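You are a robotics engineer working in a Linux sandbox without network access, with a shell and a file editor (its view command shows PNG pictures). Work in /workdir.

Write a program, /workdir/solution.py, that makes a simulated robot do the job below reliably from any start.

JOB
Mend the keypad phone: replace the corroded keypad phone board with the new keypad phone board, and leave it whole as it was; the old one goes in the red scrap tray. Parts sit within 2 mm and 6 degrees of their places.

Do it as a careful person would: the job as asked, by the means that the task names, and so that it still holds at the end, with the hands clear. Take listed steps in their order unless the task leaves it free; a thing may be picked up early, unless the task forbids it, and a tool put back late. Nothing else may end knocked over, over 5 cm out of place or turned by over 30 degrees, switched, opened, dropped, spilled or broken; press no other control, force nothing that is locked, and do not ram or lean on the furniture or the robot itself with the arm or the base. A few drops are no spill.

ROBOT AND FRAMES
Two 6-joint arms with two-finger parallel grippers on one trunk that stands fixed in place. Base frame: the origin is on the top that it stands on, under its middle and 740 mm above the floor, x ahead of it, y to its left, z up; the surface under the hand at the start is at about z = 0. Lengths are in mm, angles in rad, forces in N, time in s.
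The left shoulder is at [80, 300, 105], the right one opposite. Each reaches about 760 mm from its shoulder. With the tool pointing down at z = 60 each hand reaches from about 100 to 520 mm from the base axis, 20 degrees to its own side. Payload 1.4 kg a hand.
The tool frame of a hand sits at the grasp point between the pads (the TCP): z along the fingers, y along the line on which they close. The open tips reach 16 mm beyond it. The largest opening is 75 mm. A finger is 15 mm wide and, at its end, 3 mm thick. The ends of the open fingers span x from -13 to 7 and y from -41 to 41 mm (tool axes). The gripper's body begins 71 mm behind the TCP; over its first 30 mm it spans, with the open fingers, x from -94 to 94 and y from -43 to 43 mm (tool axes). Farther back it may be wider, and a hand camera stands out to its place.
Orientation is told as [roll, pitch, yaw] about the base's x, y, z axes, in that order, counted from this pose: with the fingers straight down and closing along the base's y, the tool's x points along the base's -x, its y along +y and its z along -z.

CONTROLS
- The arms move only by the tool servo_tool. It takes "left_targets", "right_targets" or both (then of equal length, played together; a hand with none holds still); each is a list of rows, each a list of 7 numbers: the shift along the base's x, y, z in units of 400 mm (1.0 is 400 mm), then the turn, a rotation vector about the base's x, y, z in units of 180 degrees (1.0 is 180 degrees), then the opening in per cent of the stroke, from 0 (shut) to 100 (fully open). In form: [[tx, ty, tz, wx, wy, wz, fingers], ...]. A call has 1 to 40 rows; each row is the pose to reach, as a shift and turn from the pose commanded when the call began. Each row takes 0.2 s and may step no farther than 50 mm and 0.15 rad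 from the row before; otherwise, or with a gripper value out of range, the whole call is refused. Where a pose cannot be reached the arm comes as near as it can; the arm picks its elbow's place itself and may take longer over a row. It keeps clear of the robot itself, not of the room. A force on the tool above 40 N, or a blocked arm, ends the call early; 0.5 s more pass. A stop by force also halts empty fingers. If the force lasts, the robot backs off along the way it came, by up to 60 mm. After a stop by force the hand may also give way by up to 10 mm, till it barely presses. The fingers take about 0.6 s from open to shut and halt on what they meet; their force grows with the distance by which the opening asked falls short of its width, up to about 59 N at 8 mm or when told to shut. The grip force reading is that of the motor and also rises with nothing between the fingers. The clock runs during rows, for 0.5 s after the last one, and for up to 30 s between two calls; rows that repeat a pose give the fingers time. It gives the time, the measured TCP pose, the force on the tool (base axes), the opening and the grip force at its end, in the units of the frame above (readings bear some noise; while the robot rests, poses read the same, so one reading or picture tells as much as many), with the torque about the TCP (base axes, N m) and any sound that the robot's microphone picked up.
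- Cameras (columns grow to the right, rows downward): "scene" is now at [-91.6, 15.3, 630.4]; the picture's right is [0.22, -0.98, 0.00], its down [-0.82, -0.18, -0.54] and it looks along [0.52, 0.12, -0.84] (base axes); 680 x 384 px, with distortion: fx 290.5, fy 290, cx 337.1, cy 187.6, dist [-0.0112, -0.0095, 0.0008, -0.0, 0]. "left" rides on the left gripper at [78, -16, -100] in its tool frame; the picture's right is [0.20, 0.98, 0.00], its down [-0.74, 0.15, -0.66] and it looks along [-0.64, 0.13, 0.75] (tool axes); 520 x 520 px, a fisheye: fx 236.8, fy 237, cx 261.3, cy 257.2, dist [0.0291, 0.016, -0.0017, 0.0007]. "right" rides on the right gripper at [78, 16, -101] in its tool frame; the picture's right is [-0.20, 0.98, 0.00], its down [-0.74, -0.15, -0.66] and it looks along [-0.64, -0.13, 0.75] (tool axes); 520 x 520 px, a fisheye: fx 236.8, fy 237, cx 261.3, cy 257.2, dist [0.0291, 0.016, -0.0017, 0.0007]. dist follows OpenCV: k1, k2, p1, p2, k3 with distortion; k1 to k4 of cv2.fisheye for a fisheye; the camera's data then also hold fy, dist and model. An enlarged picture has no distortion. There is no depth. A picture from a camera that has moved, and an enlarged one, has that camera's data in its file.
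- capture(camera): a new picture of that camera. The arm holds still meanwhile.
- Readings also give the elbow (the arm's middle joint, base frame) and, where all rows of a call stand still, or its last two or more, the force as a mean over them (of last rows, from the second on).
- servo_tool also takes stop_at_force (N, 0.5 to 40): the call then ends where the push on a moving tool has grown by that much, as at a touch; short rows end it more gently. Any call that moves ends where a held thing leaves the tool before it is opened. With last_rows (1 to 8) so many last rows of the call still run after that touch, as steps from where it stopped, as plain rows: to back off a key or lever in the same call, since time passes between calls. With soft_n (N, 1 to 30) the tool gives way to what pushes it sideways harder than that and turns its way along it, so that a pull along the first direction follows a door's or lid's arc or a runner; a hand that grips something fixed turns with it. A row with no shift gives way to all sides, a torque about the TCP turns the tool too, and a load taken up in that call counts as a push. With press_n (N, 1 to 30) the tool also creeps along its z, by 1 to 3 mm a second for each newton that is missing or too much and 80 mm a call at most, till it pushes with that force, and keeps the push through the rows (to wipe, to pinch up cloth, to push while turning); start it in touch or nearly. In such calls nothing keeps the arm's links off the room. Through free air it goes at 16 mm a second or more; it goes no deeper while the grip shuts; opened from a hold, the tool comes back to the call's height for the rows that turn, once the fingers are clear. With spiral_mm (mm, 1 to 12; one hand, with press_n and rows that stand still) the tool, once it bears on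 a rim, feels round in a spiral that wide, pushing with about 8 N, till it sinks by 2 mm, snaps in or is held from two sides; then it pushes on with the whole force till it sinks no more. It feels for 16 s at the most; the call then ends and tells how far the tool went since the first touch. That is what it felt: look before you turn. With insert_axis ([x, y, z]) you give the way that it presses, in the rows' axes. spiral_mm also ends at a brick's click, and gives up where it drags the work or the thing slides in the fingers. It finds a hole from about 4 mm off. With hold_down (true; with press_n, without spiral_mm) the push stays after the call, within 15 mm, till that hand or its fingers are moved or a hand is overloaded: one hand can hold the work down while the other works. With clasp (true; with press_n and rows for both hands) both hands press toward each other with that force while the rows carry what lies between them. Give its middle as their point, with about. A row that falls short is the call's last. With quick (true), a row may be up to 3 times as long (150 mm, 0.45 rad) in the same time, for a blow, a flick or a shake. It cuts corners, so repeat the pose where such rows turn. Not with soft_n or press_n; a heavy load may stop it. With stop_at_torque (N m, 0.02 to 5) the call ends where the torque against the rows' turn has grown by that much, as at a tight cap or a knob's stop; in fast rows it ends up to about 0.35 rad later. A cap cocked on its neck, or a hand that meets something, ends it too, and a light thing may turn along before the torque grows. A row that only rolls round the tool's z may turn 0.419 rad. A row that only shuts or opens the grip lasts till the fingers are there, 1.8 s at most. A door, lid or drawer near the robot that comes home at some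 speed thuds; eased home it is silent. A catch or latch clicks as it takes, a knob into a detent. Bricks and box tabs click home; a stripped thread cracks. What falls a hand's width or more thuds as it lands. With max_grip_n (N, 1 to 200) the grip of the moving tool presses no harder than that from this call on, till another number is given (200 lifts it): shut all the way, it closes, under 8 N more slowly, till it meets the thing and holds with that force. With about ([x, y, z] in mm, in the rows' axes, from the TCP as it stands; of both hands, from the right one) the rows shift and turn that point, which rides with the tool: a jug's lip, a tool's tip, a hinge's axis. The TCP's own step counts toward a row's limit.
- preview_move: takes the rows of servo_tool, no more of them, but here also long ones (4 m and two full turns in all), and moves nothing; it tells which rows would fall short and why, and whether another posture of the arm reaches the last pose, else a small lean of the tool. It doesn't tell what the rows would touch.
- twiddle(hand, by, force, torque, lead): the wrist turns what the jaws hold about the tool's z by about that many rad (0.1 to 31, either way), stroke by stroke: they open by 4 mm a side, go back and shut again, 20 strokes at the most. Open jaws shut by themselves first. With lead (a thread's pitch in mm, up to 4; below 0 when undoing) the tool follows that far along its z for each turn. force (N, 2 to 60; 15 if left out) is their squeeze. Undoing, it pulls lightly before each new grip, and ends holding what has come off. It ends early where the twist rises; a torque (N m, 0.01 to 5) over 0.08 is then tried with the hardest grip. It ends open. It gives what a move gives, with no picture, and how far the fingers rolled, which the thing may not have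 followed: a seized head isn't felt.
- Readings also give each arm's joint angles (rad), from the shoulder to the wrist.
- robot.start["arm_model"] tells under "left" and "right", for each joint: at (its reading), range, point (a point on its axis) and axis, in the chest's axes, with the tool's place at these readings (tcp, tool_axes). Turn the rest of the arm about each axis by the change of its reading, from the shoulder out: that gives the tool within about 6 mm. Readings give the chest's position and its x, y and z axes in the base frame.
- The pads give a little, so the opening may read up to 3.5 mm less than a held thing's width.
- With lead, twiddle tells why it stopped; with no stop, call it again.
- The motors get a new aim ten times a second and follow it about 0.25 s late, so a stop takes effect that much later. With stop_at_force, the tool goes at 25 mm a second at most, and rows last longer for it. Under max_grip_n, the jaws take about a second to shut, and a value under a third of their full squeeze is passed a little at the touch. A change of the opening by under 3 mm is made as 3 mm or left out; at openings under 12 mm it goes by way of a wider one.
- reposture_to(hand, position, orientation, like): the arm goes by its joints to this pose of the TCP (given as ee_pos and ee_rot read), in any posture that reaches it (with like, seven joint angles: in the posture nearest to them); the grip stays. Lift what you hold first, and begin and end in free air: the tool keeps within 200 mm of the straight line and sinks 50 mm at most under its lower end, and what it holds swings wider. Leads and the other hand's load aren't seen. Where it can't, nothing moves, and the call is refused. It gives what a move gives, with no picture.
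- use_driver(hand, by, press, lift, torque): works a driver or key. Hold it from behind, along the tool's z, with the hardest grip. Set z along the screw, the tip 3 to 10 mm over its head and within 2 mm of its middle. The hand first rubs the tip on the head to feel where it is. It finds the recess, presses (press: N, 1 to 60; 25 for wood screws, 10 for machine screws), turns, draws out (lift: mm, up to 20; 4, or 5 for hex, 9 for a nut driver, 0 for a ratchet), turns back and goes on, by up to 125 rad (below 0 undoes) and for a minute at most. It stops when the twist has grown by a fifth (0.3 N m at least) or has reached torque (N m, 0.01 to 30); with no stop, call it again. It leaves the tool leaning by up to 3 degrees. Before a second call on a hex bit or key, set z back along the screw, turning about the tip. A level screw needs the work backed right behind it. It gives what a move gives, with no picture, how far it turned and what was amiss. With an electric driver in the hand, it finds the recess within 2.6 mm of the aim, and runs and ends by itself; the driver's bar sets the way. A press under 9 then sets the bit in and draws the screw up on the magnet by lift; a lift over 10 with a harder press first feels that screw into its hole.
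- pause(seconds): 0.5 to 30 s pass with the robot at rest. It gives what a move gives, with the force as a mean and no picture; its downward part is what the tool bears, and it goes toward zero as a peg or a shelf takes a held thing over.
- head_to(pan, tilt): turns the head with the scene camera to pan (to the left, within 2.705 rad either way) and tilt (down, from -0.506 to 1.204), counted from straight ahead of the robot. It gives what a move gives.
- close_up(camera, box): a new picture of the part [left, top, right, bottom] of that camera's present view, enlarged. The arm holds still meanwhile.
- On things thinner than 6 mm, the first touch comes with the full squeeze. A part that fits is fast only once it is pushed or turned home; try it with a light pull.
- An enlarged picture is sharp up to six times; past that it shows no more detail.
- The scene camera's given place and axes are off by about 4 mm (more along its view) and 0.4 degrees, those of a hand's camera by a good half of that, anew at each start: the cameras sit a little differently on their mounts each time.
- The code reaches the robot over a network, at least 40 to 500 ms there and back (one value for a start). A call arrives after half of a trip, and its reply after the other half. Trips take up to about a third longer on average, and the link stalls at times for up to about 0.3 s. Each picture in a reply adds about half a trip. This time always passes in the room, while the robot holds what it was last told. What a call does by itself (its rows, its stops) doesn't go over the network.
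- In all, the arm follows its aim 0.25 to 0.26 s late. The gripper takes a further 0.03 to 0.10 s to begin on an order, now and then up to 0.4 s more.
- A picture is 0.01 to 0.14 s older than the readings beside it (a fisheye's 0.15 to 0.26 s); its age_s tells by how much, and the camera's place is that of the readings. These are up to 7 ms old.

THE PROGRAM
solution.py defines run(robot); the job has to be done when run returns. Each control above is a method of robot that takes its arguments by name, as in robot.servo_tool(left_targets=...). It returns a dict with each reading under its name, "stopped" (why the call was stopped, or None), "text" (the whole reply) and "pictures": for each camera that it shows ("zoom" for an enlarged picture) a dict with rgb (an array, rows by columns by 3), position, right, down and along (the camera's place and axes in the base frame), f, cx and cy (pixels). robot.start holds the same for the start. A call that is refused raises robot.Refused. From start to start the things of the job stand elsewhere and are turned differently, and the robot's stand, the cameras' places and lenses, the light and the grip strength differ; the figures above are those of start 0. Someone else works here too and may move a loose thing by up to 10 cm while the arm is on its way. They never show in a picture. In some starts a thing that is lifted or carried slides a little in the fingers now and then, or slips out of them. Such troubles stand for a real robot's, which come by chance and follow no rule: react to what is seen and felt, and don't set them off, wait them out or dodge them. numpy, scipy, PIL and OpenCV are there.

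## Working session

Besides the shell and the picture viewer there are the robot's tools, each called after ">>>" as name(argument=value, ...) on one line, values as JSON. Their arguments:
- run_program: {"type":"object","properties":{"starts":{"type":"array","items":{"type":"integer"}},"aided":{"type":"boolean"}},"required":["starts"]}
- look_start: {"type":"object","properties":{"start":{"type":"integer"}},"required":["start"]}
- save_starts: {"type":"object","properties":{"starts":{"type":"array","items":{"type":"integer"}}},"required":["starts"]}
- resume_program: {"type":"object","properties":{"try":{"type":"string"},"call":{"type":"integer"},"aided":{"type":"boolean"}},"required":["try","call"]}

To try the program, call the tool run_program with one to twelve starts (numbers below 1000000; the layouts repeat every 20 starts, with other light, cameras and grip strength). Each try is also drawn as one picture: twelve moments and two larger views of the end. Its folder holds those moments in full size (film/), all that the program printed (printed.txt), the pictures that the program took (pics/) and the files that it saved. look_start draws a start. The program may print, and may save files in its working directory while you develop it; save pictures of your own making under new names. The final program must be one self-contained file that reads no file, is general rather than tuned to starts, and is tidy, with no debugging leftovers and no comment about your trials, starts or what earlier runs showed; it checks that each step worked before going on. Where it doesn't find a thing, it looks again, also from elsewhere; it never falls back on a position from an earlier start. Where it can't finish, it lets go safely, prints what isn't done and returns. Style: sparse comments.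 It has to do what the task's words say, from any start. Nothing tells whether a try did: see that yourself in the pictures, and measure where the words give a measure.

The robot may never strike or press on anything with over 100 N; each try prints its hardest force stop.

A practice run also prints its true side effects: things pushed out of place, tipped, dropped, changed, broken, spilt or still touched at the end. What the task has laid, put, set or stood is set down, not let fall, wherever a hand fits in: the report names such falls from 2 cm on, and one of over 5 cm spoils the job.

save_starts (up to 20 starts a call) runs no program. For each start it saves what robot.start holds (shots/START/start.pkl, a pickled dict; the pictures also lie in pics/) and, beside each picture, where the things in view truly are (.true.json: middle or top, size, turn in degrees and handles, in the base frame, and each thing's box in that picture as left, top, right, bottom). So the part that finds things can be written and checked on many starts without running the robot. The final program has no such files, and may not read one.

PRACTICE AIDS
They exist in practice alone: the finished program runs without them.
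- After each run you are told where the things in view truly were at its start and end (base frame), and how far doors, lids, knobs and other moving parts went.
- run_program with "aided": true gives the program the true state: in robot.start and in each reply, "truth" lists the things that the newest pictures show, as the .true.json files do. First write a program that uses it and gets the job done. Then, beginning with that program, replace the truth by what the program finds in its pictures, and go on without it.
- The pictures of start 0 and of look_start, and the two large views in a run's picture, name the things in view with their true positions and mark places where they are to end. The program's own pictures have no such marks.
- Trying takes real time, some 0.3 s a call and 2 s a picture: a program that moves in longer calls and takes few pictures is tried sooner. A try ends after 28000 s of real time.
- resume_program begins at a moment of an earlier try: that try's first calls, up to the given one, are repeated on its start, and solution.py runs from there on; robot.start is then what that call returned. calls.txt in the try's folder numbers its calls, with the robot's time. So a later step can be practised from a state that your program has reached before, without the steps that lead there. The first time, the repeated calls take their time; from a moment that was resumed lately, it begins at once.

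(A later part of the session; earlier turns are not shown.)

```bash
cd /workdir && cut -c1-230 runs/024_start15/trace.txt | grep -v "^  File\|^    " | head -150
```

```text
[1 0s] calib left True 0.98/157 [  81.4   -13.72 -101.85]
[2 0s] calib right True 0.97/156 [ 74.2   14.89 -96.97]
[4 0s] survey [('phone clamp', array([368.,  72.]), 50), ('new board', array([342., 214.]), 0), ('scrap tray', array([ 326., -224.]), 0)] True
[4 0s] > open_phone
[4 0s] > find phone clamp
[5 6s]   travel l [369.  72.  84.] miss [-0.9 -0.4 -0.5] [ 0.2 -0.2 -0.2] calls 1
[6 6s]   glance left phone clamp True [362.  70.   0.] 50 [0.94, 0.38, 0.36]
[7 6s]   m l ['phone'] 0.96/648 tip [ 6.5  -4.16 66.74] [ 1.  -0.9 -0.8]   f [-0.7  1.2 -0.1] op 75.0
[7 6s]   lean 0 floor 1.9
[8 6s]   m l ['phone', 'back '] 0.96/654 1.00/214 tip [ 6.52 -4.22 66.72] [ 1.  -0.9 -0.8]  rel [-0.    0.   -0.03 -0.26 -0.05 -0.05]  f [-0.7  1.2 -0.1] op 75.0
[8 6s] > pull_back_off
[9 12s]   travel l [340. 400. 110.] miss [-0.5  0.5 -0.1] [-0.2  0.2 -0. ] calls 1
[9 12s] > brace
[10 16s]   travel r [383.  16. 103.] miss [-0.3  0.5 -1.5] [0.1 0.4 0.1] calls 1
[11 16s]   glance right phone clamp True [363.52  90.12   0.  ] 55 [0.73, 0.45, 0.35]
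[12 16s]   m r ['phone'] 0.89/617 tip [-34.42 -51.58  85.83] [ 43.4 -11.  -39.2]   f [-1.8 -0.9 -0.7] op 75.0
[14 25s]   m r ['phone'] 0.97/624 tip [ -1.16 -43.44  43.24] [ 42.8 -14.4 -36. ]   f [ 0.   0.3 -0.2] op 0.0
[16 29s]   m r ['phone'] 0.99/598 tip [ -3.19 -36.25  26.46] [ 43.3 -14.3 -34.8]   f [ 1.5  0.4 -0.2] op 0.0
[18 34s]   m r ['phone'] 0.98/586 tip [ -4.03 -32.02  19.22] [ 43.5 -14.3 -34.4]   f [-0.4 -0.8 -0.3] op 0.0
[20 42s]   bear (7, 10) [ -4.43 -21.52  17.1 ] [ 1.32 -5.78  9.64]
[21 46s]   travel l [362.  69.  87.] miss [-0.3 -1.2 -0.8] [0.3 0.3 0.4] calls 1
[22 46s]   m l ['phone', 'back '] 0.93/620 1.00/213 tip [ 0.31 -0.96 68.83] [ 0.6 -1.2 -0.3]  rel [ 0.04  0.02 -0.11 -0.18 -0.12 -0.06]  f [-1.   0.  -0.7] op 75.0
[22 46s] > grasp back of the phone 18.0 phone clamp
[24 50s]   m l ['back ', 'phone'] 0.95/203 0.91/581 tip [16.18 -0.54 46.17] [ 0.5  0.2 -0.2]  rel [-0.14  0.01  0.27  0.33  0.55  0.14]  f [-0.9 -0.7  0.1] op 55.9
[28 62s]   m l ['back ', 'phone'] 1.00/213 0.96/601 tip [18.44 -0.55 36.93] [-1.  -0.   0.2]  rel [-0.16 -0.13  0.37 -0.56  0.51  0.12]  f [ 1.8 -0.2  0.7] op 55.9
[31 70s]   m l ['back ', 'phone'] 1.00/204 0.95/539 tip [17.59 -0.7  23.5 ] [ 0.7 -0.1  0. ]  rel [-0.11 -0.03  0.21  0.11  0.4   0.1 ]  f [-0.2  0.6 -1.2] op 55.9
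[33 74s]   pull 9.0 42.1 [-3.6  0.7 -5.9]
[34 76s] HEARD pop
[34 76s]   pull 11.6 42.5 [-3.2  0.  -7.4]
[35 77s] HEARD pop
[35 77s]   pull 14.7 42.4 [-3.9  0.7 -7.9]
[36 78s]   pull 15.9 44.2 [-2.1 -1.2 -9.2]
[37 79s]   pull 18.8 44.3 [-0.9 -0.3 -9. ]
[38 80s]   pull 21.5 44.6 [ -1.3  -0.5 -11.1]
[39 81s]   pull 24.3 44.8 [ -2.   -0.1 -11.7]
[40 82s]   pull 25.7 46.4 [ -5.3   0.7 -13.5]
[41 83s]   pull 28.0 47.1 [ -2.6  -1.2 -12.7]
[42 84s]   pull 30.0 48.1 [ -1.3  -1.5 -13.9]
[43 85s]   pull 31.7 49.4 [ -1.1  -0.5 -14.4]
[44 86s] HEARD snap, pop
[44 86s]   pull 10.7 73.4 [-1.3 -1.2 -3. ]
[44 86s] > unbrace
[46 97s]   travel r [ 300. -398.  146.] miss [ 0.  -1.8  4. ] [-0.3 -0.5  0.2] calls 1
[47 97s]   m l ['phone', 'back '] 0.99/163 0.97/436 tip [17.66 -2.83 55.75] [ 1.5 -0.8  0.3]  rel [ 0.38 -2.94 31.45  0.69 -1.97  0.29]  inhand [-17.31  -0.06  -0.04  -0.77  -1.12   0.02] f [-0.1 -0.3 -2.7] op 46.5
[50 101s]   m l ['phone', 'back '] 1.00/163 0.99/484 tip [18.39 45.89 39.99] [ 1.6  0.2 -0. ]  rel [ 0.3  45.73 16.47  0.45 -1.54 -0.1 ]  inhand [-18.08  -0.2    0.43  -1.1   -1.71  -0.06] f [-1.   0.7 -1. ] op 46.5
[51 101s] shows True
[51 101s] > lay_back_aside
[51 101s] > fetch back of the phone
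[52 101s]   m l ['back '] 0.94/154 tip [18.12  0.17 23.09] [0.9 1.7 0. ]   inhand [-18.08  -0.17   0.37  -0.94  -1.71  -0.03] f [-1.   0.7 -1. ] op 46.5
[54 101s] spot [271.53 -67.88 -16.35] -0.010279365129740103
[55 107s]   travel l [293. -67.  56.] miss [-2.7  0.1 -2.3] [ 0.1  0.2 -0.4] calls 1
[56 107s]   m l ['back '] 0.94/154 tip [18.11  0.2  23.16] [1.4 1.7 0.1]   inhand [-18.08  -0.21   0.32  -1.39  -1.67  -0.07] f [-0.3  0.5 -0.1] op 46.5
[56 107s] > set_down 
[58 112s]   raise (-4,) [-0.3  -0.75  0.72] [ 0.   0.1 -0.6]
[59 113s]   raise (-4,) [-0.4   0.45 -0.38] [0.9 0.5 0. ]
[60 115s]   raise (-4,) [-0.9  -0.05 -1.78] [-0.6 -0.2 -0.3]
[61 116s]   raise (-4,) [-1.7   1.15 -4.08] [ 0.9 -0.7  1.7]
[61 116s] > release 9
[63 120s]   raise (28,) [-0.5  -0.35  3.12] [ 0.4 -0.6 -0.5]
[64 120s]   m l ['back '] 0.96/205 tip [17.26  1.21 44.91] [3.  1.5 0.1]   f [ 0.4 -0.6 -0.5] op 56.5
[64 120s] > scrap_old_board
[64 120s] > fetch corroded board
[64 120s] > find corroded board
[65 124s]   travel l [358.  69.  85.] miss [0.1 1.8 2.5] [-0.2 -0.5  0.5] calls 1
[66 124s]   glance left corroded board True [360.52  70.85   3.7 ] 50 [0.81, 0.34, 0.31]
[67 124s]   m l ['corro'] 0.94/291 0.68/210 tip [-4.92 -1.19 66.45] [ 1.8 -1.6 -0.7]   f [ 2.1 -0.2 -0.1] op 56.5
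[67 124s] > grasp corroded board
[69 133s]   m l ['corro'] 0.93/285 tip [-0.72 -0.07 38.28] [ 0.3  0.4 -0.2]   f [-1.1  1.1 -0.5] op 51.4
[73 144s]   m l ['corro'] 0.91/280 tip [ 0.26  0.59 27.31] [0.1 0.  0.2]   f [ 0.  -0.7  0. ] op 51.4
[76 152s]   m l ['corro'] 0.90/278 tip [-0.45 -0.03 20.98] [0.1 0.2 0.1]   f [ 0.4 -0.2  0.2] op 51.4
[78 157s]   raise (16,) [0.26 0.01 4.3 ] [0.7 0.2 0.3]
[79 157s]   m l ['corro'] 0.94/240 tip [-0.41 -0.12 19.84] [0.1 0.1 0.2]   inhand [ 0.41  0.12  0.76 -0.1  -0.1  -0.15] f [0.7 0.2 0.3] op 42.4
[79 157s] > find scrap tray
[80 161s]   travel l [ 324. -150.   68.] miss [-0.4 -0.7 -1.3] [ 0.1  0.2 -0.3] calls 1
[81 161s]   glance left scrap tray True [ 322. -238.    0.] -5 [0.67, 0.47, 0.43]
[82 161s]   m l ['scrap'] 0.94/158 tip [ 1.84 75.35 48.77] [-9.2 -8.1  3.4]   f [-1.3  1.7 -0.6] op 42.4
[84 167s]   m l ['scrap', 'corro'] 0.92/233 0.92/120 tip [-4.07  0.23 33.47] [-28.8   0.8  -0. ]  rel [ -3.92   1.6   13.72 -29.29   0.66  -0.16]  inhand [ 0.12  0.02  1.21 -0.47 -0.08 -0.17] f [-0.6  1.8  0. ] op 42.4
[84 167s] > set_down 
[86 172s]   raise (-4,) [-0.07 -1.3   4.79] [ 0.8 -0.8  0.2]
[87 174s]   raise (-4,) [-0.07 -0.9   3.89] [ 1.2 -1.6 -0.4]
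[88 175s]   raise (-4,) [ 0.23 -1.1   0.29] [-0.1  0.9  1.5]
[89 176s]   raise (-4,) [ 0.33 -0.8  -3.71] [ 1.1 -2.   1.2]
[90 178s]   raise (-4,) [ 0.83 -0.8  -7.61] [ 1.6 -1.5  2.3]
[90 178s] > release 7
[92 182s]   raise (28,) [ 1.93 -1.3   3.49] [-0.5 -1.2  0.1]
[93 182s]   m l ['scrap', 'corro'] 0.94/133 0.92/284 tip [-3.36  2.59 34.91] [-27.3   0.8   0.1]  rel [  0.9   -2.32 -14.61   0.5    0.17  -0.24]  f [-0.5 -1.2  0.1] op 50.5
[93 182s] > fit_new_board
[93 182s] > fetch new board
[93 182s] > find new board
[94 183s] REACH row 1 (row 1: the arm can't take that pose from this posture; short by 12.0 mm and 0.0 rad)
[94 183s] ! find new board a move of the left arm was cut short
[94 183s] ! fetch new board a move of the left arm was cut short
[94 183s] ! fit_new_board a move of the left arm was cut short
[94 183s] > recover
[96 186s] REACH row 3 (row 3: the arm can't take that pose from this posture; short by 6.0 mm and 0.0 rad)
[96 186s] ! recover a move of the left arm was cut short
[96 186s] > fit_new_board
[96 186s] > fetch new board
[96 186s] > find new board
[97 187s] REACH row 2 (row 2: the arm can't take that pose from this posture; short by 9.0 mm and 0.0 rad)
[97 187s] ! find new board a move of the left arm was cut short
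[97 187s] ! fetch new board a move of the left arm was cut short
[97 187s] ! fit_new_board a move of the left arm was cut short
[97 187s] > recover
[99 190s] REACH row 3 (row 3: the arm can't take that pose from this posture; short by 5.0 mm and 0.0 rad)
[99 190s] ! recover a move of the left arm was cut short
[99 190s] > fit_new_board
[99 190s] > fetch new board
[99 190s] > find new board
[100 194s]   travel l [342. 213.  88.] miss [ 0.2  1.1 -3.2] [ 0.3  0.2 -0.5] calls 1
[101 194s]   glance left new board True [336.  212.  -13.2] -5 [0.87, 0.32, 0.31]
[102 194s]   m l ['new b'] 0.92/284 0.70/217 tip [ 6.35 -1.21 80.71] [ 1.9 -0.2  2.9]   f [1.2 0.2 0.6] op 56.5
[102 194s] > grasp new board
[105 206s]   m l ['new b'] 0.98/303 tip [ 0.7   0.53 36.93] [-0.6  0.5  0.2]   f [-1.1 -0.2 -0.3] op 51.4
[107 210s]   m l ['new b'] 0.99/304 tip [ 0.48 -0.21 27.72] [-0.1  0.2 -0.1]   f [-0.2  1.1  0.8] op 51.4
[109 214s]   m l ['new b'] 0.99/305 tip [ 0.07  0.15 20.88] [ 0.  -0.1 -0.1]   f [ 0.7  0.1 -0.3] op 51.4
[111 219s]   raise (16,) [ 1.44 -1.24 -0.82] [-0.1  0.1  0. ]
[112 219s]   m l ['new b'] 0.99/252 tip [ 0.08 -0.06 20.76] [-0.2 -0.1 -0.1]   inhand [-0.08  0.05 -0.16  0.23  0.12  0.09] f [-0.1  0.1  0. ] op 42.4
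[112 219s] > carry_to_clamp
[112 219s] > find phone clamp
[113 223s]   travel l [304. 116.  65.] miss [-0.2 -1.3 -3. ] [-0.1 -0.1 -0.1] calls 1
[114 223s]   glance left phone clamp True [356.52  68.85   3.7 ] 50 [1.1, 0.44, 0.43]
[115 223s]   m l ['phone'] 0.96/522 tip [ 2.03 70.34 47.23] [ 1.2 -1.3  0.3]   f [ 1.4  0.1 -0.6] op 42.4
[115 223s]   lean 0 floor 3.4
[116 226s]   travel l [358.  73.  68.] miss [-0.6 -2.2 -6.3] [-0.5  0.6 -0.3] calls 1
[117 226s]   m l ['phone', 'new b'] 0.92/232 0.98/457 tip [ 0.44  0.86 50.28] [-0.5 -0.7  0.2]  rel [ 0.2   0.95 29.64 -0.95 -0.62  0.23]  inhand [-0.22  0.08 -0.04 -0.48  0.08  0.04] f [-0.9  0.6 -0.3] op 42.4
[117 226s] > line_up 14 1.2
[119 230s]   m l ['phone', 'new b'] 0.96/242 0.95/468 tip [-0.33  0.51 34.33] [ 0.6 -0.4  0. ]  rel [-0.53  0.61 13.7   0.9  -0.39  0.17]  inhand [-0.19  0.12 -0.03  0.26  0.03  0.15] f [-0.2  0.5 -0.4] op 42.4
[119 230s] > line_up 5 0.4
[125 249s]   m l ['phone', 'new b'] 0.89/226 0.92/492 tip [-0.02  0.08 25.48] [-0.2 -0.1 -0.3]  rel [-0.41  0.17  5.33  0.3   0.21 -0.19]  inhand [-0.39  0.08  0.45  0.51  0.32  0.07] f [ 0.4 -0.5 -0.1] op 42.4
[131 269s]   m l ['phone', 'new b'] 0.93/239 0.94/497 tip [-0.57 -0.25 24.23] [-0.5 -0.4 -0.3]  rel [-0.65 -0.14  3.47 -0.43 -0.46 -0.18]  inhand [-0.07  0.09 -0.16  0.11 -0.1   0.14] f [-0.8  0.1 -0.7] op 42.4
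[135 280s]   m l ['phone', 'new b'] 0.93/236 0.90/472 tip [ 0.86 -0.4  25.81] [-0.1  0.1 -0.1]  rel [ 0.84 -0.31  4.97 -0.03 -0.16 -0.01]  inhand [-0.02  0.09 -0.24  0.08 -0.21  0.13] f [-0.4  1.2  0.1] op 42.4
[141 300s]   m l ['phone', 'new b'] 0.91/230 0.91/484 tip [ 0.07  0.11 25.14] [ 0.2  0.1 -0.3]  rel [-0.31  0.19  5.    0.44  0.45 -0.16]  inhand [-0.38  0.08  0.45  0.26  0.33  0.14] f [ 0.7 -0.1 -0.1] op 42.4
[147 319s]   m l ['phone', 'new b'] 0.94/237 0.93/501 tip [-0.28  0.67 24.28] [-0.2 -0.3 -0.1]  rel [-0.64  0.78  4.03  0.38  0.02  0.13]  inhand [-0.34  0.1   0.36  0.56  0.28  0.22] f [ 0.1 -0.1  0.2] op 42.4
[149 322s]   m l ['phone', 'new b'] 0.88/224 0.93/495 tip [-0.2   0.27 21.54] [-0.5 -0.3 -0.1]  rel [-0.56  0.35  1.15 -1.4  -0.08  0.07]  inhand [-0.35  0.06  0.22 -0.91  0.2   0.19] f [ 1.  -0.6  4.3] op 42.4
[149 322s] > release
[151 327s]   raise (28,) [ 0.66 -1.6  -0.81] [ 0.4 -0.8 -1.7]
[152 327s]   m l ['phone', 'new b'] 0.91/534 0.84/260 0.84/258 tip [-0.34  1.72 40.42] [ 0.1 -0.2 -0.1]  rel [-0.49  0.6   1.04 -1.18  0.42  0.14]  f [ 0.4 -0.8 -1.7] op 52.5
[152 327s] ! fit_new_board the new board is not on its pins
Traceback (most recent call last):
<run_path>.Setback: the new board is not on its pins
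```

```bash
cd /workdir && for r in runs/0{0[3-9],1[0-8]}_*; do echo "== $r: $(grep -v '^hover\|^down\|^shut' $r/printed.txt | tail -4 | cut -c1-210 | tr '\n' '|')"; done | cut -c1-620
```

```text
== runs/003_start0: -230 10 left hand would fall short: row 1 (row 1: joint 4 at its end (1 is at the shoulder); short by 86.0 mm and 0.035 rad; no clear posture reaches the last pose from here; it does with the tool turned by [-0|-230 20 left hand would fall short: row 1 (row 1: the arm can't take that pose from this posture; short by 29.0 mm and 0.035 rad; no clear posture reaches the last pose from here; it does with the tool turned b|-230 30 every row is in reach|dict_keys(['stopped', 'text', 'every row is in reach', 'truth', 'pictures'])|
== runs/004_start0:  t 45.5 p [285.9  44.7  84.8] rot [  0.23  14.9  -88.92] f [0.2 0.9 0.1] open 74.9 gf 0.0 stop None|-0.13365734283573638 -0.6244765454648328 0.31994807552683957 810.9 -0.1333086693797016 -0.6238747071155506 0.32063139721297323|0.13788038545780848 -0.43641387310580537 0.2930930470166044 887.2 0.13807484220018035 -0.43597835888187547 0.29305680793507666|0.3673645487743335 -0.27747682487828984 0.2703971079025727 961.5 0.36744669786791473 -0.2772750910036402 0.2704108164326573|
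== runs/005_start9:  t 17.4 p [335.7 149.8  61.8] rot [  0.17  -0.29 -45.09] f [ 0.4 -0.4  1. ] open 50.2 gf 0.0 stop None| t 23.5 p [335.1 150.6  62.9] rot [ 0.11  0.   45.09] f [-0.5  0.3  0. ] open 50.2 gf 0.0 stop None| t 28.0 p [336.5 148.7  63.9] rot [-0.52  0.52 80.1 ] f [0.5 0.6 1.8] open 50.2 gf 0.1 stop None| t 32.0 p [337.  148.7  63.6] rot [-0.69  0.4  80.04] f [0.4 0.2 0.9] open 0.0 gf 38.9 stop None|
== runs/006_start9: hold 5 [-2.83  4.37  7.49] err [ 0.47 -2.97 -1.81] [0.24 0.4  0.17]|hold 5 [-1.54 -3.82 -7.35] err [ 1.01 -0.96  2.04] [0.16 0.13 0.17]|hold 5 [ 2.84 -2.8   0.84] err [ 0.07 -0.95  2.1 ] [-0.02 -0.05  0.11]|hold 5 [ 3.55 -1.33  2.78] err [-0.38 -2.13  1.82] [-0.02 -0.05  0.11]|
== runs/007_start9: amp0.018 n12 rep1 mean [ 0.56 -1.76  0.67  0.29  0.24 -0.08] std [0.44 0.49 0.72 0.09 0.11 0.09] qstd [1.11 1.32 3.47 3.01 1.29 1.68] qmean [  3.78  11.6  -18.99  13.72   1.78   2.4 ]|amp0.018 n24 rep1 mean [ 0.92 -1.67  0.59  0.27  0.15  0.  ] std [0.45 0.47 0.73 0.1  0.12 0.09] qstd [1.04 1.36 2.76 2.46 1.08 1.58] qmean [  3.2   11.15 -18.3   12.06   2.43   3.21]|amp0.018 n12 rep2 mean [ 0.38 -1.65  0.65  0.23  0.2  -0.02] std [0.54 0.38 0.46 0.14 0.12 0.08] qstd [1.01 1.25 1.81 2.23 1.85 1.4 ] qmean [  3.51   9.5  -15.98  11.56   1.34   3.11]|amp0.018 n36 rep1 mean [ 0.9  -1.59  1.13  0.24 
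== runs/008_start0: 28 0.92 tip [-3.04  0.07 28.62] ang [-0.03  0.05  0.06] surprise [-0.29 -0.2   0.22  0.    0.03 -0.03] f [ 0.5  0.6 -0.2] aim-read [-0.18 -0.09 -0.19]|touch6 0.9 tip [-2.76 -0.05 16.51] ang [-0.13 -0.18  0.1 ] surprise [-0.11 -0.09  0.09 -0.04  0.06  0.1 ] f [ 0.32 -0.3   3.13] aim-read [-0.49 -0.09 -4.4 ]|touch20 0.9 tip [-2.76 -0.01 16.55] ang [-0.15 -0.52  0.1 ] surprise [ 0.04  0.49  0.96  0.09 -0.06  0.02] f [ 1.9 -1.4 11.4] aim-read [ -0.63   0.02 -17.58]|up 0.94 tip [-3.53  0.33 45.03] ang [ 0.25  0.47 -0.01] surprise [ 0.87  0.12 -1.51 -0.   -0.1  -0.15] f [ 0.8  0.1 -0.8] aim-read [ 1
== runs/008_start16: 28 0.88 tip [-3.06 -0.18 28.04] ang [ 0.01 -0.11  0.02] surprise [ 0.16 -0.06 -0.15  0.09 -0.04 -0.03] f [-0.7  1.5 -0.9] aim-read [ 0.02 -0.01 -0.02]|touch6 0.87 tip [-2.84 -0.21 16.2 ] ang [-0.03 -0.44  0.02] surprise [-1.23 -0.2   0.2  -0.16 -0.06  0.2 ] f [ 0.08 -0.07  0.51] aim-read [-1.34  0.92 -3.87]|touch20 0.86 tip [-3.36 -0.17 14.84] ang [-0.04 -0.54  0.02] surprise [-0.16  0.6   0.83 -0.02  0.13  0.07] f [ 3.6  -2.24  9.51] aim-read [ -0.92   0.49 -16.  ]|up 0.42 tip [-3.76 -0.9  49.98] ang [-0.08 -1.97 -0.61] surprise [-1.55 -0.01  0.13 -0.02 -1.81 -0.88] f [-1.8  0.6 -0.2] aim-re
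== runs/008_start3: 28 0.85 tip [-3.15  1.49 25.67] ang [ 0.2   0.29 -0.02] surprise [ 1.07  0.7  -0.05  0.01 -0.02  0.12] f [-2.6  1.5 -1.1] aim-read [ 0.66 -0.09  1.15]|touch6 0.84 tip [-1.72 -0.45 15.7 ] ang [-0.34 -0.14  0.07] surprise [-0.26 -0.25  0.39 -0.03  0.08  0.  ] f [ 1.35 -0.81  0.64] aim-read [-1.44 -0.58 -3.29]|touch20 0.84 tip [-1.95 -0.17 14.66] ang [-0.33 -0.14  0.08] surprise [-0.03 -0.1   0.65  0.01  0.    0.01] f [ 4.53 -2.17  9.09] aim-read [ -0.95  -1.13 -15.98]|up 0.87 tip [-2.76  0.75 45.24] ang [0.04 0.16 0.04] surprise [ 0.03  0.45 -1.36 -0.03  0.01 -0.05] f [ 0.3 -0.2 -0.3] aim-read [
== runs/008_start4: 28 0.85 tip [-3.9  -0.02 28.15] ang [-0.05  0.04 -0.1 ] surprise [-0.14 -0.24  0.04 -0.1  -0.13 -0.02] f [-0.9  0.2  0. ] aim-read [ 0.37  0.12 -0.05]|touch6 0.86 tip [-3.26 -1.39 16.65] ang [-0.13 -0.05 -0.13] surprise [-0.17 -1.1   0.38  0.16  0.03 -0.07] f [ 0.14 -0.32  3.72] aim-read [ 0.09 -0.18 -4.27]|touch20 0.86 tip [-3.27 -1.37 16.7 ] ang [-0.25 -0.06 -0.11] surprise [ 0.66  0.07  0.88 -0.01 -0.01  0.02] f [ 2.18 -0.31 12.58] aim-read [  0.62  -0.27 -17.89]|up 0.89 tip [-4.48  3.04 44.64] ang [ 0.23  0.19 -0.12] surprise [-0.94  2.71 -1.42 -0.03  0.03 -0.09] f [ 0.8 -1.9  1.1] aim-rea
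== runs/008_start9: 28 0.9 tip [-2.93  0.28 27.82] ang [0.01 0.04 0.19] surprise [ 0.42  0.41 -0.21 -0.1  -0.02  0.07] f [-0.2 -0.3 -0.8] aim-read [ 0.14  0.12 -0.01]|touch6 0.88 tip [-2.74  0.1  17.49] ang [-0.26 -0.25  0.18] surprise [-0.54  0.4   0.45  0.02  0.   -0.03] f [ 0.93 -0.54  3.03] aim-read [-1.08  0.2  -4.98]|touch20 0.88 tip [-2.75  0.12 17.59] ang [-0.44 -0.44  0.18] surprise [-0.07  0.1   0.4   0.05  0.03 -0.07] f [ 3.07 -1.12 13.28] aim-read [ -1.36   0.74 -19.13]|up 0.88 tip [-1.68 -1.41 45.73] ang [0.17 0.32 0.12] surprise [ 1.33 -2.17 -0.72 -0.08  0.02  0.1 ] f [ 0.6 -0.1 -1.1] aim-read [ 0.4
== runs/009_start0: lift10 0.99 tip [-18.63  -0.17  28.6 ] ang [ 0.05  0.1  -0.05] f [-1.75  1.81 -8.45] aim-read [ 1.46 -1.24  9.44] op 46.4 22.2 |lift20 1.0 tip [-19.33   0.07  46.34] ang [ 0.22  0.59 -0.07] f [-0.46  0.58 -0.78] aim-read [ 0.96 -1.34  2.14] op 46.4 23.0 |lift30 1.0 tip [-18.74  -0.16  55.18] ang [ 0.25  0.68 -0.07] f [ 0.19  0.42 -1.02] aim-read [ 0.56 -0.74  3.64] op 46.4 22.4 |set [0.97 1.55 5.3 ] [ 1.4 -0.4 -0.1] stopped in row 10 (left hand): the force on the tool changed by as much as was asked; the commanded pose now lies on the row's line, as far along as the tool got|
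== runs/010_start0: set [-1.36  1.07  9.76] [ 0.2 -0.5 -0.2] stopped in row 7 (left hand): the force on the tool changed by as much as was asked; the commanded pose now lies on the row's line, as far along as the tool got|[(2, 0.1, -1.4), (4, 0.3, -2.6), (6, 0.6, -5.3), (8, 0.7, -5.4), (10, 0.8, -7.3), (12, 0.9, -8.6), (14, 1.1, -10.4), (16, 1.0, -11.3), (18, 1.3, -12.1), (20, 2.1, -13.4), (22, 1.8, -11.8), (24, 2.0, -12.6), (26|lifted 1.0 tip [-0.38 -0.11 24.28] ang [ 0.14  0.28 -0.37] f [ -2.9    1.75 -14.08] aim-read [-2.98  0.34 23.14] op 46.7 21.5 |set [ 5.64 -1.97 21.94] [0.5 0.3 0.3] stopped in row 2 (left
== runs/011_start0: [(58, [-6.9, -19.3, 20.2], [5.6, 10.0, -11.4]), (64, [-8.7, -24.4, 23.0], [4.1, 10.5, -13.6])]|[(7, 0.3, 0.1), (10, 0.5, -2.5), (13, 0.9, -3.5), (16, 1.1, -6.3), (19, 7.6, -0.7)]|lifted 0.96 tip [-0.24 -0.61 31.68] ang [0.45 0.7  0.04] f [-0.17  1.1  -0.66] aim-read [ 1.99 -3.07  2.52] op 46.7 40.1 |up 0.81 tip [ 2.96 -2.34 40.58] ang [0.29 0.17 0.03] f [-0.4  1.8 -1.1] aim-read [ 0.19 -0.87  3.62] op 46.7 40.8 |
== runs/011_start3: [(58, [-2.4, -3.3, 10.3], [12.1, 15.7, -11.2]), (64, [-2.9, -3.8, 11.3], [12.1, 15.7, -11.6])]|[(4, 0.2, -2.6), (7, 0.4, -3.6), (10, 0.8, -4.4), (13, 1.1, -4.0), (16, 10.4, -1.0)]|lifted 0.86 tip [ 0.07 -0.6  33.38] ang [0.23 0.26 0.02] f [ 1.44 -0.83 -1.  ] aim-read [-0.56 -0.04  6.44] op 46.6 49.7 |up 0.7 tip [-0.44  0.01 43.82] ang [0.44 0.47 0.01] f [ 0.4 -0.3 -0.2] aim-read [-0.06 -0.84  6.04] op 46.6 50.6 |
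== runs/012_start0: cal 0.98 [ 76.39 -16.48 -99.43]|[(16, 0.8, -11.2), (19, 1.2, -14.1), (22, 2.0, -12.0), (25, 2.2, -14.1), (28, 4.1, -14.6)]|lifted 1.0 tip [-0.11 -0.15 23.87] ang [0.08 0.21 0.08] f [ -1.72   1.14 -14.64] aim-read [-1.45 -0.08 23.67] op 46.7 40.8 |
== runs/012_start3: cal 0.99 [ 73.31 -15.19 -96.88]|[(28, 2.4, -10.6), (31, 3.0, -10.8), (34, 3.3, -12.9), (37, 3.5, -13.9), (40, 4.4, -14.1)]|lifted 0.88 tip [-0.69 -0.05 25.23] ang [ 0.38  0.91 -0.22] f [ -3.81   1.7  -14.06] aim-read [-1.69 -2.21 35.36] op 46.6 50.6 |
== runs/012_start5: cal 0.98 [  76.08  -17.64 -102.35]|[(19, 1.4, -11.6), (22, 1.4, -12.7), (25, 2.0, -14.4), (28, 3.2, -14.4), (31, 4.7, -14.6)]|lifted 0.99 tip [-0.92 -0.12 24.32] ang [0.99 0.5  0.22] f [ -2.05   0.47 -14.62] aim-read [-1.57 -2.24 26.49] op 46.8 41.8 |
== runs/012_start9: cal 0.98 [  80.38  -14.34 -100.  ]|[(19, 1.6, -11.6), (22, 2.0, -13.1), (25, 2.4, -12.4), (28, 3.1, -14.0), (31, 4.6, -14.1)]|lifted 0.92 tip [ 0.24 -0.16 24.89] ang [-0.4   0.12  0.28] f [ -0.15  -0.12 -14.06] aim-read [-0.47 -4.21 26.53] op 46.7 45.5 |
== runs/013_start0: 
== runs/013_start8: 
== runs/014_start0: hold [-1.39  2.8  20.04] [-2.8   7.4   1.9   2.03  0.49  1.15] stopped in row 16 (right hand): the arm was blocked (hand on something outside); the commanded pose is now the measured one|[ -0.28 -29.38  25.07]|[(19, 1.5, -13.2), (22, 1.8, -15.4), (25, 2.1, -16.2), (28, 3.1, -16.9), (31, 29.7, -1.0)]|lifted 0.95 tip [ 1.8  -1.24 53.74] ang [ 0.83 -1.    0.34] f [-0.06  0.08 -1.02] aim-read [-2.79 -1.    1.59] op 46.7 40.6 |
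== runs/014_start15: hold [ 0.54  1.14 20.21] [ -4.8   -3.1  -11.8   -1.71   1.87   0.06] None|[  2.07 -38.65  18.99]|[(13, 0.9, -7.0), (16, 1.0, -8.1), (19, 1.3, -8.9), (22, 1.7, -10.9), (25, 8.7, -7.6)]|lifted 0.95 tip [-0.18  0.21 31.61] ang [1.04 0.07 0.08] f [-0.42  0.14 -7.59] aim-read [ 1.28 -1.35 16.5 ] op 46.6 42.1 |
== runs/014_start3: hold [ 0.79  0.65 21.07] [-4.1  -3.3  -8.6  -1.22  1.25 -0.36] None|[  0.97 -38.33  19.  ]|[(19, 1.3, -8.2), (22, 1.6, -9.1), (25, 1.7, -10.7), (28, 1.9, -11.4), (31, 16.1, -1.8)]|lifted 0.88 tip [ 0.67 -0.55 40.97] ang [ 1.21  0.64 -0.16] f [ 1.52 -0.85 -1.84] aim-read [-1.12 -0.54 14.19] op 46.4 50.0 |
== runs/014_start5: hold [-0.75  0.18 21.6 ] [-0.5   2.5   1.2   1.26  0.14  0.3 ] stopped in row 16 (right hand): the arm was blocked (hand on something outside); the commanded pose is now the measured one|[  0.37 -35.71  19.42]|[(13, 1.0, -8.1), (16, 1.2, -11.0), (19, 1.3, -11.9), (22, 1.7, -12.2), (25, 20.2, -1.3)]|lifted 0.97 tip [ 0.59 -1.19 42.88] ang [0.48 0.12 0.09] f [ 0.55 -0.04 -1.3 ] aim-read [-0.7   0.12  5.79] op 46.8 41.3 |
== runs/015_start1: hold [ 0.1 -1.3 16.4] [-29. -36. -61. -13.   7.  -2.] |[(19, 1.4, -9.8), (22, 1.7, -11.4), (25, 19.9, -1.3)]|[-0.88  0.25 -1.69] [-0.5  -0.2   6.57]|[('phone cl', 17.0), ('blue fro', 55.0), ('black mi', 59.0), ('blue bat', 64.0)]|
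== runs/015_start15: hold [ 3.1  0.9 13.5] [-17. -34. -70. -13.   4.  -2.] |[(25, 2.0, -11.6), (28, 2.0, -12.8), (31, 18.0, -2.5)]|[-1.2   0.57 -1.54] [-0.14 -1.51  5.9 ]|[('phone cl', 17.0), ('blue fro', 62.0), ('black mi', 66.0), ('blue bat', 71.0)]|
== runs/015_start2: hold [-0.3  0.4 13.2] [-48. -56. -92. -18.  13.  -1.] |[(25, 1.8, -11.4), (28, 2.0, -13.2), (31, 29.4, -2.8)]|[-0.69  0.46 -1.43] [ 0.09 -0.8   2.11]|[('phone cl', 17.0), ('blue fro', 22.0), ('black mi', 69.0), ('blue bat', 75.0), ('corroded', 24.0)]|
== runs/015_start35: hold [ 2.   2.  14.4] [-17. -33. -71. -14.   5.  -2.] |[(22, 1.3, -11.6), (25, 1.5, -13.7), (28, 22.9, -1.4)]|[-0.03 -0.17 -1.21] [-0.07 -0.9   5.46]|[('phone cl', 17.0), ('blue fro', 22.0), ('black mi', 64.0), ('blue bat', 69.0), ('corroded', 24.0)]|
== runs/015_start4: hold [-2.4 -1.4 14.9] [-22. -37. -68. -14.   5.  -2.] |[(16, 1.1, -9.1), (19, 1.4, -11.9), (22, 17.1, -1.6)]|[ 0.   -0.14 -1.98] [ 0.33 -0.48  5.82]|[('phone cl', 17.0), ('blue fro', 53.0), ('black mi', 57.0), ('blue bat', 63.0)]|
== runs/015_start6: hold [ 1.  -0.7 15. ] [-52. -52. -84. -16.  14.  -1.] |[(31, 2.2, -14.2), (34, 2.4, -14.1), (37, 23.8, -5.6)]|[-1.77  1.36 -1.55] [-0.23  0.46  3.38]|[('phone cl', 17.0), ('blue fro', 22.0), ('black mi', 74.0), ('blue bat', 80.0), ('corroded', 24.0)]|
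== runs/015_start7: hold [-0.9 -1.   0.9] [0. 0. 0. 0. 0. 0.] stopped in row 10 (r|[(34, 3.2, -15.3), (37, 4.6, -16.3), (40, 38.8, -0.8)]|[-0.41 -0.04 -2.06] [ 0.68 -0.08  4.78]|[('phone cl', 18.0), ('blue fro', 72.0), ('black mi', 77.0), ('blue bat', 82.0)]|
== runs/015_start8: hold [-0.1  0.3 14.2] [-44. -56. -80. -18.  12.  -1.] |[(16, 1.2, -9.3), (19, 1.3, -12.1), (22, 17.8, -1.1)]|[-0.84  0.79 -1.44] [ 0.46 -0.46  4.39]|[('phone cl', 17.0), ('blue fro', 22.0), ('black mi', 58.0), ('blue bat', 64.0), ('corroded', 24.0)]|
== runs/016_start1: roll (36, -16.4, [0.06, -0.02, -0.04], ' cl17 fro55  mi59 bat64') (31.7, ' cl17 fro34  mi38 bat43')|pitch (20, -0.9, [0.0, -0.07, -0.01], ' cl17 fro41  mi45 bat50') (28.4, ' cl17 fro28  mi32 bat38')|yaw (14, -1.5, [-0.03, 0.03, 0.01], ' cl17 fro35  mi39 bat45') (27.9, ' cl17 fro27  mi32 bat37')|fast  cl17 fro79  mi83 bat88 (27.5, ' cl17 fro27  mi31 bat37')|
== runs/016_start15: roll (34, -16.5, [0.04, -0.01, -0.01], ' cl17 fro56  mi60 bat65') (30.4, ' cl17 fro34  mi38 bat43')|pitch (22, -1.1, [0.02, -0.05, -0.04], ' cl17 fro41  mi45 bat50') (27.5, ' cl17 fro22  mi26 bat31')|yaw (24, -12.5, [-0.01, -0.05, -0.04], ' cl17 fro22  mi41 bat46') (27.5, ' cl17 fro22  mi26 bat31')|fast  cl17 fro22  mi84 bat90 (24.3, ' cl17 fro22  mi26 bat31')|
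== runs/016_start4: roll (28, -15.7, [0.06, 0.02, -0.02], ' cl17 fro45  mi49 bat54') (29.4, ' cl17 fro34  mi38 bat43')|pitch (22, -0.5, [0.02, -0.08, 0.01], ' cl17 fro42  mi47 bat52') (26.1, ' cl17 fro22  mi26 bat31')|yaw (34, -15.2, [0.02, -0.08, 0.0], ' cl17 fro48  mi52 bat58') (24.0, ' cl17 fro22  mi26 bat31')|fast  cl17 fro22  mi85 bat90 (26.2, ' cl17 fro22  mi26 bat31')|
== runs/016_start8: roll (34, -15.1, [0.03, -0.04, -0.01], ' cl17 fro51  mi55 bat61') (31.3, ' cl17 fro34  mi38 bat43')|pitch (22, -0.6, [-0.05, -0.03, 0.03], ' cl17 fro41  mi45 bat51') (27.4, ' cl17 fro22  mi26 bat31')|yaw (26, -13.4, [0.03, -0.05, -0.04], ' cl17 fro22  mi38 bat44') (26.8, ' cl17 fro22  mi26 bat31')|fast  cl17 fro22  mi84 bat90 (27.2, ' cl17 fro22  mi26 bat31')|
== runs/017_start1: hold [ 0.2 -0.1 11.8] [-22. -27. -49. -10.   6.  -2.] |[(45, 'S', ' mi26 bat31'), (45, 'F', ' mi26 bat31'), (45, 'S', ' mi26 bat31'), (15, 'S', ' mi26 bat31'), (15, 'S', ' mi26 bat31'), (15, 'F', ' mi26 bat31')] [('heard', 'pop')] ([('heard', 'snap')], ' cl17 fro22|
== runs/017_start15: hold [-0.4  0.4 10.7] [-13. -26. -57. -10.   3.  -2.] |[(45, 'S', ' mi26 bat31'), (45, 'F', ' mi26 bat31'), (45, 'S', ' mi26 bat31'), (15, 'S', ' mi26 bat31'), (15, 'F', ' mi26 bat31'), (15, 'S', ' mi26 bat31')] [('heard', 'pop')] ([('heard', 'snap')], ' cl17 fro22|
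== runs/017_start4: hold [-0.2  0.  11.8] [-16. -29. -55. -11.   4.  -2.] |[(45, 'S', ' mi26 bat31'), (45, 'F', ' mi26 bat31'), (45, 'F', ' mi26 bat31'), (15, 'S', ' mi26 bat31'), (15, 'S', ' mi26 bat31'), (15, 'S', ' mi26 bat31')] [('heard', 'pop')] ([('heard', 'snap')], ' cl17 fro22|
== runs/017_start7: hold [-1.   0.2 11.8] [-33. -55. -85. -17.   9.   0.] |[(45, 'F', ' mi26 bat31'), (45, 'F', ' mi26 bat31'), (45, 'S', ' mi26 bat31'), (15, 'S', ' mi26 bat31'), (15, 'S', ' mi26 bat31'), (15, 'F', ' mi26 bat31')] [('heard', 'pop')] ([('heard', 'snap')], ' cl17 fro22|
== runs/018_start1: wedge [ -3.2  -31.89  21.54] [ -3.75 -32.98  19.88] [ -6.95 -25.1   19.82] [ -6.92 -25.13  19.74] [-2.24 -4.96  8.38] |[(-10.5, 'F', ' mi26 bat31'), (-16.0, 'S', ' mi26 bat31'), (-10.8, 'S', ' mi26 bat31'), (-10.3, 'F', ' mi27 bat33')] [ -6.85 -25.2   19.62]|
== runs/018_start15: wedge [ -3.67 -32.39  20.75] [ -5.29 -32.46  19.23] [ -6.54 -25.64  19.35] [ -6.57 -25.64  19.31] [ 3.25 -5.01  9.6 ] |[(-8.1, 'F', ' mi26 bat31'), (-14.8, 'S', ' mi37 bat42'), (-1.1, 'S', ' mi38 bat43'), (-1.2, 'S', ' mi39 bat44')] [ -9.56 -17.37  17.91]|
== runs/018_start4: wedge [ -4.29 -32.38  21.21] [ -3.87 -33.68  19.73] [ -6.09 -25.45  19.82] [ -6.08 -25.39  19.7 ] [ 1.65 -7.1  10.35] |[(-9.0, 'F', ' mi26 bat31'), (-13.1, 'S', ' mi38 bat43'), (0.2, 'S', ' mi37 bat42'), (-2.0, 'S', ' mi39 bat44')] [-11.97 -13.52  19.55]|
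== runs/018_start7: wedge [ -3.96 -32.28  20.41] [ -3.82 -33.58  18.96] [ -1.74 -23.43  19.04] [ -1.65 -23.49  18.92] [ 0.02 -1.23  6.72] |[(-14.8, 'S', ' mi26 bat31'), (-16.0, 'S', ' mi26 bat31'), (-15.6, 'S', ' mi26 bat31'), (-15.3, 'F', ' mi26 bat31')] [  0.74 -23.75  19.14]|
```

```bash
cd /workdir && cut -c1-200 runs/024_start12/trace.txt | grep -v "^  File\|^    " | sed -n '13,50p;125,175p'
```

```text
[9 12s] > brace
[10 16s]   travel r [354.  46. 104.] miss [-0.7 -2.  -3.1] [-0.3  0.2 -0.3] calls 1
[11 16s]   glance right phone clamp True [402.32  78.18   0.  ] -35 [0.7, 0.42, 0.4]
[12 16s]   m r ['phone'] 0.90/651 tip [-16.17 -40.76  87.46] [43.3  2.4 -3.1]   f [-0.5 -0.3  1. ] op 75.0
[14 21s]   m r ['phone'] 0.98/546 tip [ -4.17 -39.77  44.36] [44.9 -0.3 -1.4]   f [ 0.2 -0.1 -0.6] op 0.0
[17 29s]   m r ['phone'] 0.99/511 tip [ -2.14 -34.9   25.87] [45.  -0.6 -1.6]   f [0.8 0.7 0.3] op 0.0
[21 40s]   m r ['phone'] 0.99/494 tip [ -5.49 -30.5   21.07] [45.2 -0.7 -1.2]   f [-0.1  0.4  0.4] op 0.0
[23 48s]   bear (7, 10) [ -2.51 -24.28  16.37] [-0.27 -3.16  7.34]
[24 52s]   travel l [399.  74.  87.] miss [-0.1 -0.1 -2.2] [ 0.2  0.1 -0.3] calls 1
[25 52s]   m l ['phone', 'back '] 0.96/617 0.96/205 tip [-3.25 -0.71 71.71] [  0.6 -10.3   0.3]  rel [-1.   -0.17  0.57 -0.64 -0.73 -0.13]  f [-1.2  1.3 -0.7] op 75.0
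[25 52s] > grasp back of the phone 18.0 phone clamp
[27 56s]   m l ['back ', 'phone'] 1.00/214 0.93/579 tip [17.49 -2.09 45.47] [-0.3 -8.2 -0.2]  rel [ 0.55  0.08 -0.26  0.3   0.55  0.08]  f [-0.6  0.5 -0.8] op 56.0
[33 75s]   m l ['back ', 'phone'] 1.00/214 0.94/564 tip [19.32 -0.05 38.15] [-0.  -8.1 -0.1]  rel [ 0.55  0.07 -0.26  0.34  0.53  0.07]  f [ 1.7 -0.2  0.7] op 56.0
[39 94s]   m l ['back ', 'phone'] 1.00/201 0.94/538 tip [19.16  2.37 23.39] [ 0.4 -8.2  0.1]  rel [ 0.69  0.11 -0.29  0.54  0.49  0.09]  f [ 1.  -0.2 -0.2] op 56.0
[45 114s]   m l ['back ', 'phone'] 1.00/213 0.94/537 tip [19.32  1.81 24.81] [ 0.2 -8.1  0.3]  rel [ 0.63  0.08 -0.27  0.48  0.56  0.08]  f [1.8 1.2 0.7] op 56.0
[51 133s]   m l ['back ', 'phone'] 1.00/211 0.94/540 tip [19.58  1.77 24.44] [ 0.1 -7.8 -0.2]  rel [ 0.63  0.1  -0.3   0.52  0.57  0.07]  f [ 4.1 -0.3 -0.8] op 55.8
[53 137s]   pull 6.1 40.7 [ 0.4  2.  -3.4]
[54 138s]   pull 9.1 40.7 [-2.1  3.4 -5.2]
[55 139s]   pull 11.8 41.0 [-1.   1.8 -4.9]
[56 140s]   pull 14.7 41.1 [-1.8  2.7 -7.5]
[57 141s]   pull 17.6 41.2 [-1.2  3.6 -8.5]
[58 142s] HEARD pop
[58 142s]   pull 20.3 41.5 [ -2.6   3.5 -10.4]
[59 144s]   pull 23.1 41.7 [ -2.7   3.5 -10.9]
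[60 145s]   pull 25.9 41.9 [ -0.6   2.8 -10.2]
[61 146s]   pull 28.4 42.4 [  0.4   2.7 -10.7]
[62 147s]   pull 31.1 42.7 [ -0.4   3.8 -13. ]
[63 148s]   pull 33.6 43.2 [ -1.9   3.6 -15.7]
[64 149s] HEARD snap, pop
[64 149s]   pull 13.6 66.2 [ 2.5 -1.2 -1.1]
[64 149s] > unbrace
[66 158s]   travel r [ 300. -400.  150.] miss [0.4 0.  0.2] [-0.2  0.4 -0.1] calls 1
[67 158s]   m l ['phone', 'back '] 0.99/162 0.96/377 tip [10.16 -4.61 50.21] [-1.9 -5.1 -0.5]  rel [-8.63 -4.52 26.04 -1.66  0.34 -0.47]  inhand [-18.67  -0.04  -1.12   0.22  -2.56   0.15] f [ 3.8 -2.
[70 163s]   m l ['phone', 'back '] 0.98/160 1.00/480 tip [20.15 42.86 42.6 ] [-0.2 -5.8 -0.2]  rel [ 1.41 42.92 18.23  0.33 -0.41 -0.04]  inhand [-18.63   0.    -1.08   0.56  -2.61   0.18] f [ 0.9 -0.
[71 163s] shows True
[71 163s] > lay_back_aside
[71 163s] > fetch back of the phone
[72 163s]   m l ['back '] 0.94/154 tip [18.78 -0.04 24.3 ] [-0.6 -5.4 -0.2]   inhand [-18.66  -0.    -1.15   0.58  -2.61   0.21] f [ 0.9 -0.5  0. ] op 46.4
[150 337s]   glance left phone clamp True [400.8   71.32   1.94] -40 [1.19, 0.5, 0.44]
[151 337s]   m l ['phone'] 0.97/549 tip [-5.16 71.26 50.46] [  1.2 -10.3   0.9]   f [-2.3  1.7 -0.8] op 42.4
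[151 337s]   lean 8 floor 0.2
[152 340s]   travel l [400.  72.  65.] miss [ 0.7 -0.1 -2.3] [ 0.4  0.7 -0.2] calls 1
[153 340s]   m l ['phone', 'new b'] 0.95/242 1.00/468 tip [-1.1  -1.93 49.75] [-0.5 -8.9  0.3]  rel [-0.3  -1.77 28.49 -0.71 -1.02  0.22]  inhand [ 0.82  0.15 -0.66 -0.18 -0.15 -0.01] f [-0.2  0.5 -0.
[153 340s] > line_up 14 1.2
[155 344s]   m l ['phone', 'new b'] 0.94/239 1.00/493 tip [-1.84 -1.55 34.89] [ 0.  -7.8  0.1]  rel [-0.96 -1.4  13.57 -0.16  0.01  0.11]  inhand [ 0.87  0.15 -0.72 -0.19 -0.16  0.01] f [-1.2  0.8 -0.
[157 349s]   m l ['phone', 'new b'] 0.95/241 1.00/498 tip [-0.84 -0.8  34.91] [ 0.1 -7.9  0. ]  rel [-0.81 -1.02 14.7   0.12  0.68  0.38]  inhand [ 0.03 -0.21  0.4   0.02  0.53  0.36] f [-1.6  1.4 -0.
[159 353s]   m l ['phone', 'new b'] 0.96/244 1.00/494 tip [-0.03  1.34 34.03] [-0.1 -8.4 -0.4]  rel [ 0.81  1.49 12.78 -0.29 -0.5  -0.34]  inhand [ 0.84  0.15 -0.66 -0.22 -0.13  0.03] f [-0.5  0.4 -1.
[161 358s]   m l ['phone', 'new b'] 0.96/244 1.00/503 tip [-1.39  0.52 34.  ] [ 0.3 -7.8  0.1]  rel [-0.59  0.65 12.83 -0.15  0.03  0.17]  inhand [ 0.8   0.14 -0.57 -0.39 -0.16  0.02] f [ 1.6 -0.1  0.
[161 358s] > line_up 5 0.4
[167 377s]   m l ['phone', 'new b'] 0.96/245 0.99/536 tip [-1.42  0.36 25.2 ] [ 0.3 -7.9 -0. ]  rel [-0.54  0.49  4.13 -0.1  -0.1   0.04]  inhand [ 0.88  0.13 -0.47 -0.44 -0.2   0.05] f [ 1.  -1.3  0.
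[173 396s]   m l ['phone', 'new b'] 0.95/242 0.99/537 tip [-3.08  1.73 26.02] [ 0.5 -7.7 -0.1]  rel [-2.15  1.87  4.94 -0.25  0.03 -0.03]  inhand [ 0.92  0.16 -0.48 -0.74 -0.27  0.05] f [-1.8  0.4 -0.
[179 415s]   m l ['phone', 'new b'] 0.97/246 1.00/536 tip [-1.34  0.04 25.55] [ 0.8 -7.8  0.1]  rel [-0.37  0.16  4.6  -0.21 -0.14  0.24]  inhand [ 0.97  0.13 -0.35 -0.98 -0.29  0.1 ] f [-3.4  1.3 -1.
[183 427s]   m l ['phone', 'new b'] 0.97/247 0.99/531 tip [-0.84 -0.66 25.99] [ 0.9 -7.7 -0.4]  rel [ 0.19 -0.53  5.1  -0.13 -0.08 -0.11]  inhand [ 1.02  0.16 -0.29 -1.01 -0.36  0.19] f [-0.3 -0.2 -0.
[189 446s]   m l ['phone', 'new b'] 0.97/247 1.00/538 tip [-2.46  1.24 24.02] [ 0.9 -7.3 -0.1]  rel [-1.54  1.3   3.46 -0.53  0.44  0.17]  inhand [ 0.9   0.09  0.05 -1.46 -0.27  0.19] f [-0.5  0.1  0.
[191 449s]   m l ['phone', 'new b'] 0.98/248 0.99/539 tip [-2.36  1.22 23.85] [ 1.  -7.8 -0.1]  rel [-1.4   1.33  3.22 -0.45 -0.08  0.13]  inhand [ 0.95  0.14 -0.03 -1.43 -0.31  0.2 ] f [-1.1  0.5  3.
[191 449s] > release
[193 454s]   raise (28,) [ 2.29 -0.53  3.62] [ 0.1 -0.8 -0.4]
[194 454s]   m l ['phone', 'new b'] 1.00/568 0.92/284 tip [-3.5   1.07 39.32] [ 1.  -7.2 -0.1]  rel [-1.42  1.37  3.35 -0.18  4.34  0.19]  f [ 0.1 -0.8 -0.4] op 52.4
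[194 454s] ! fit_new_board the new board is not on its pins
Traceback (most recent call last):
<run_path>.Setback: the new board is not on its pins
```

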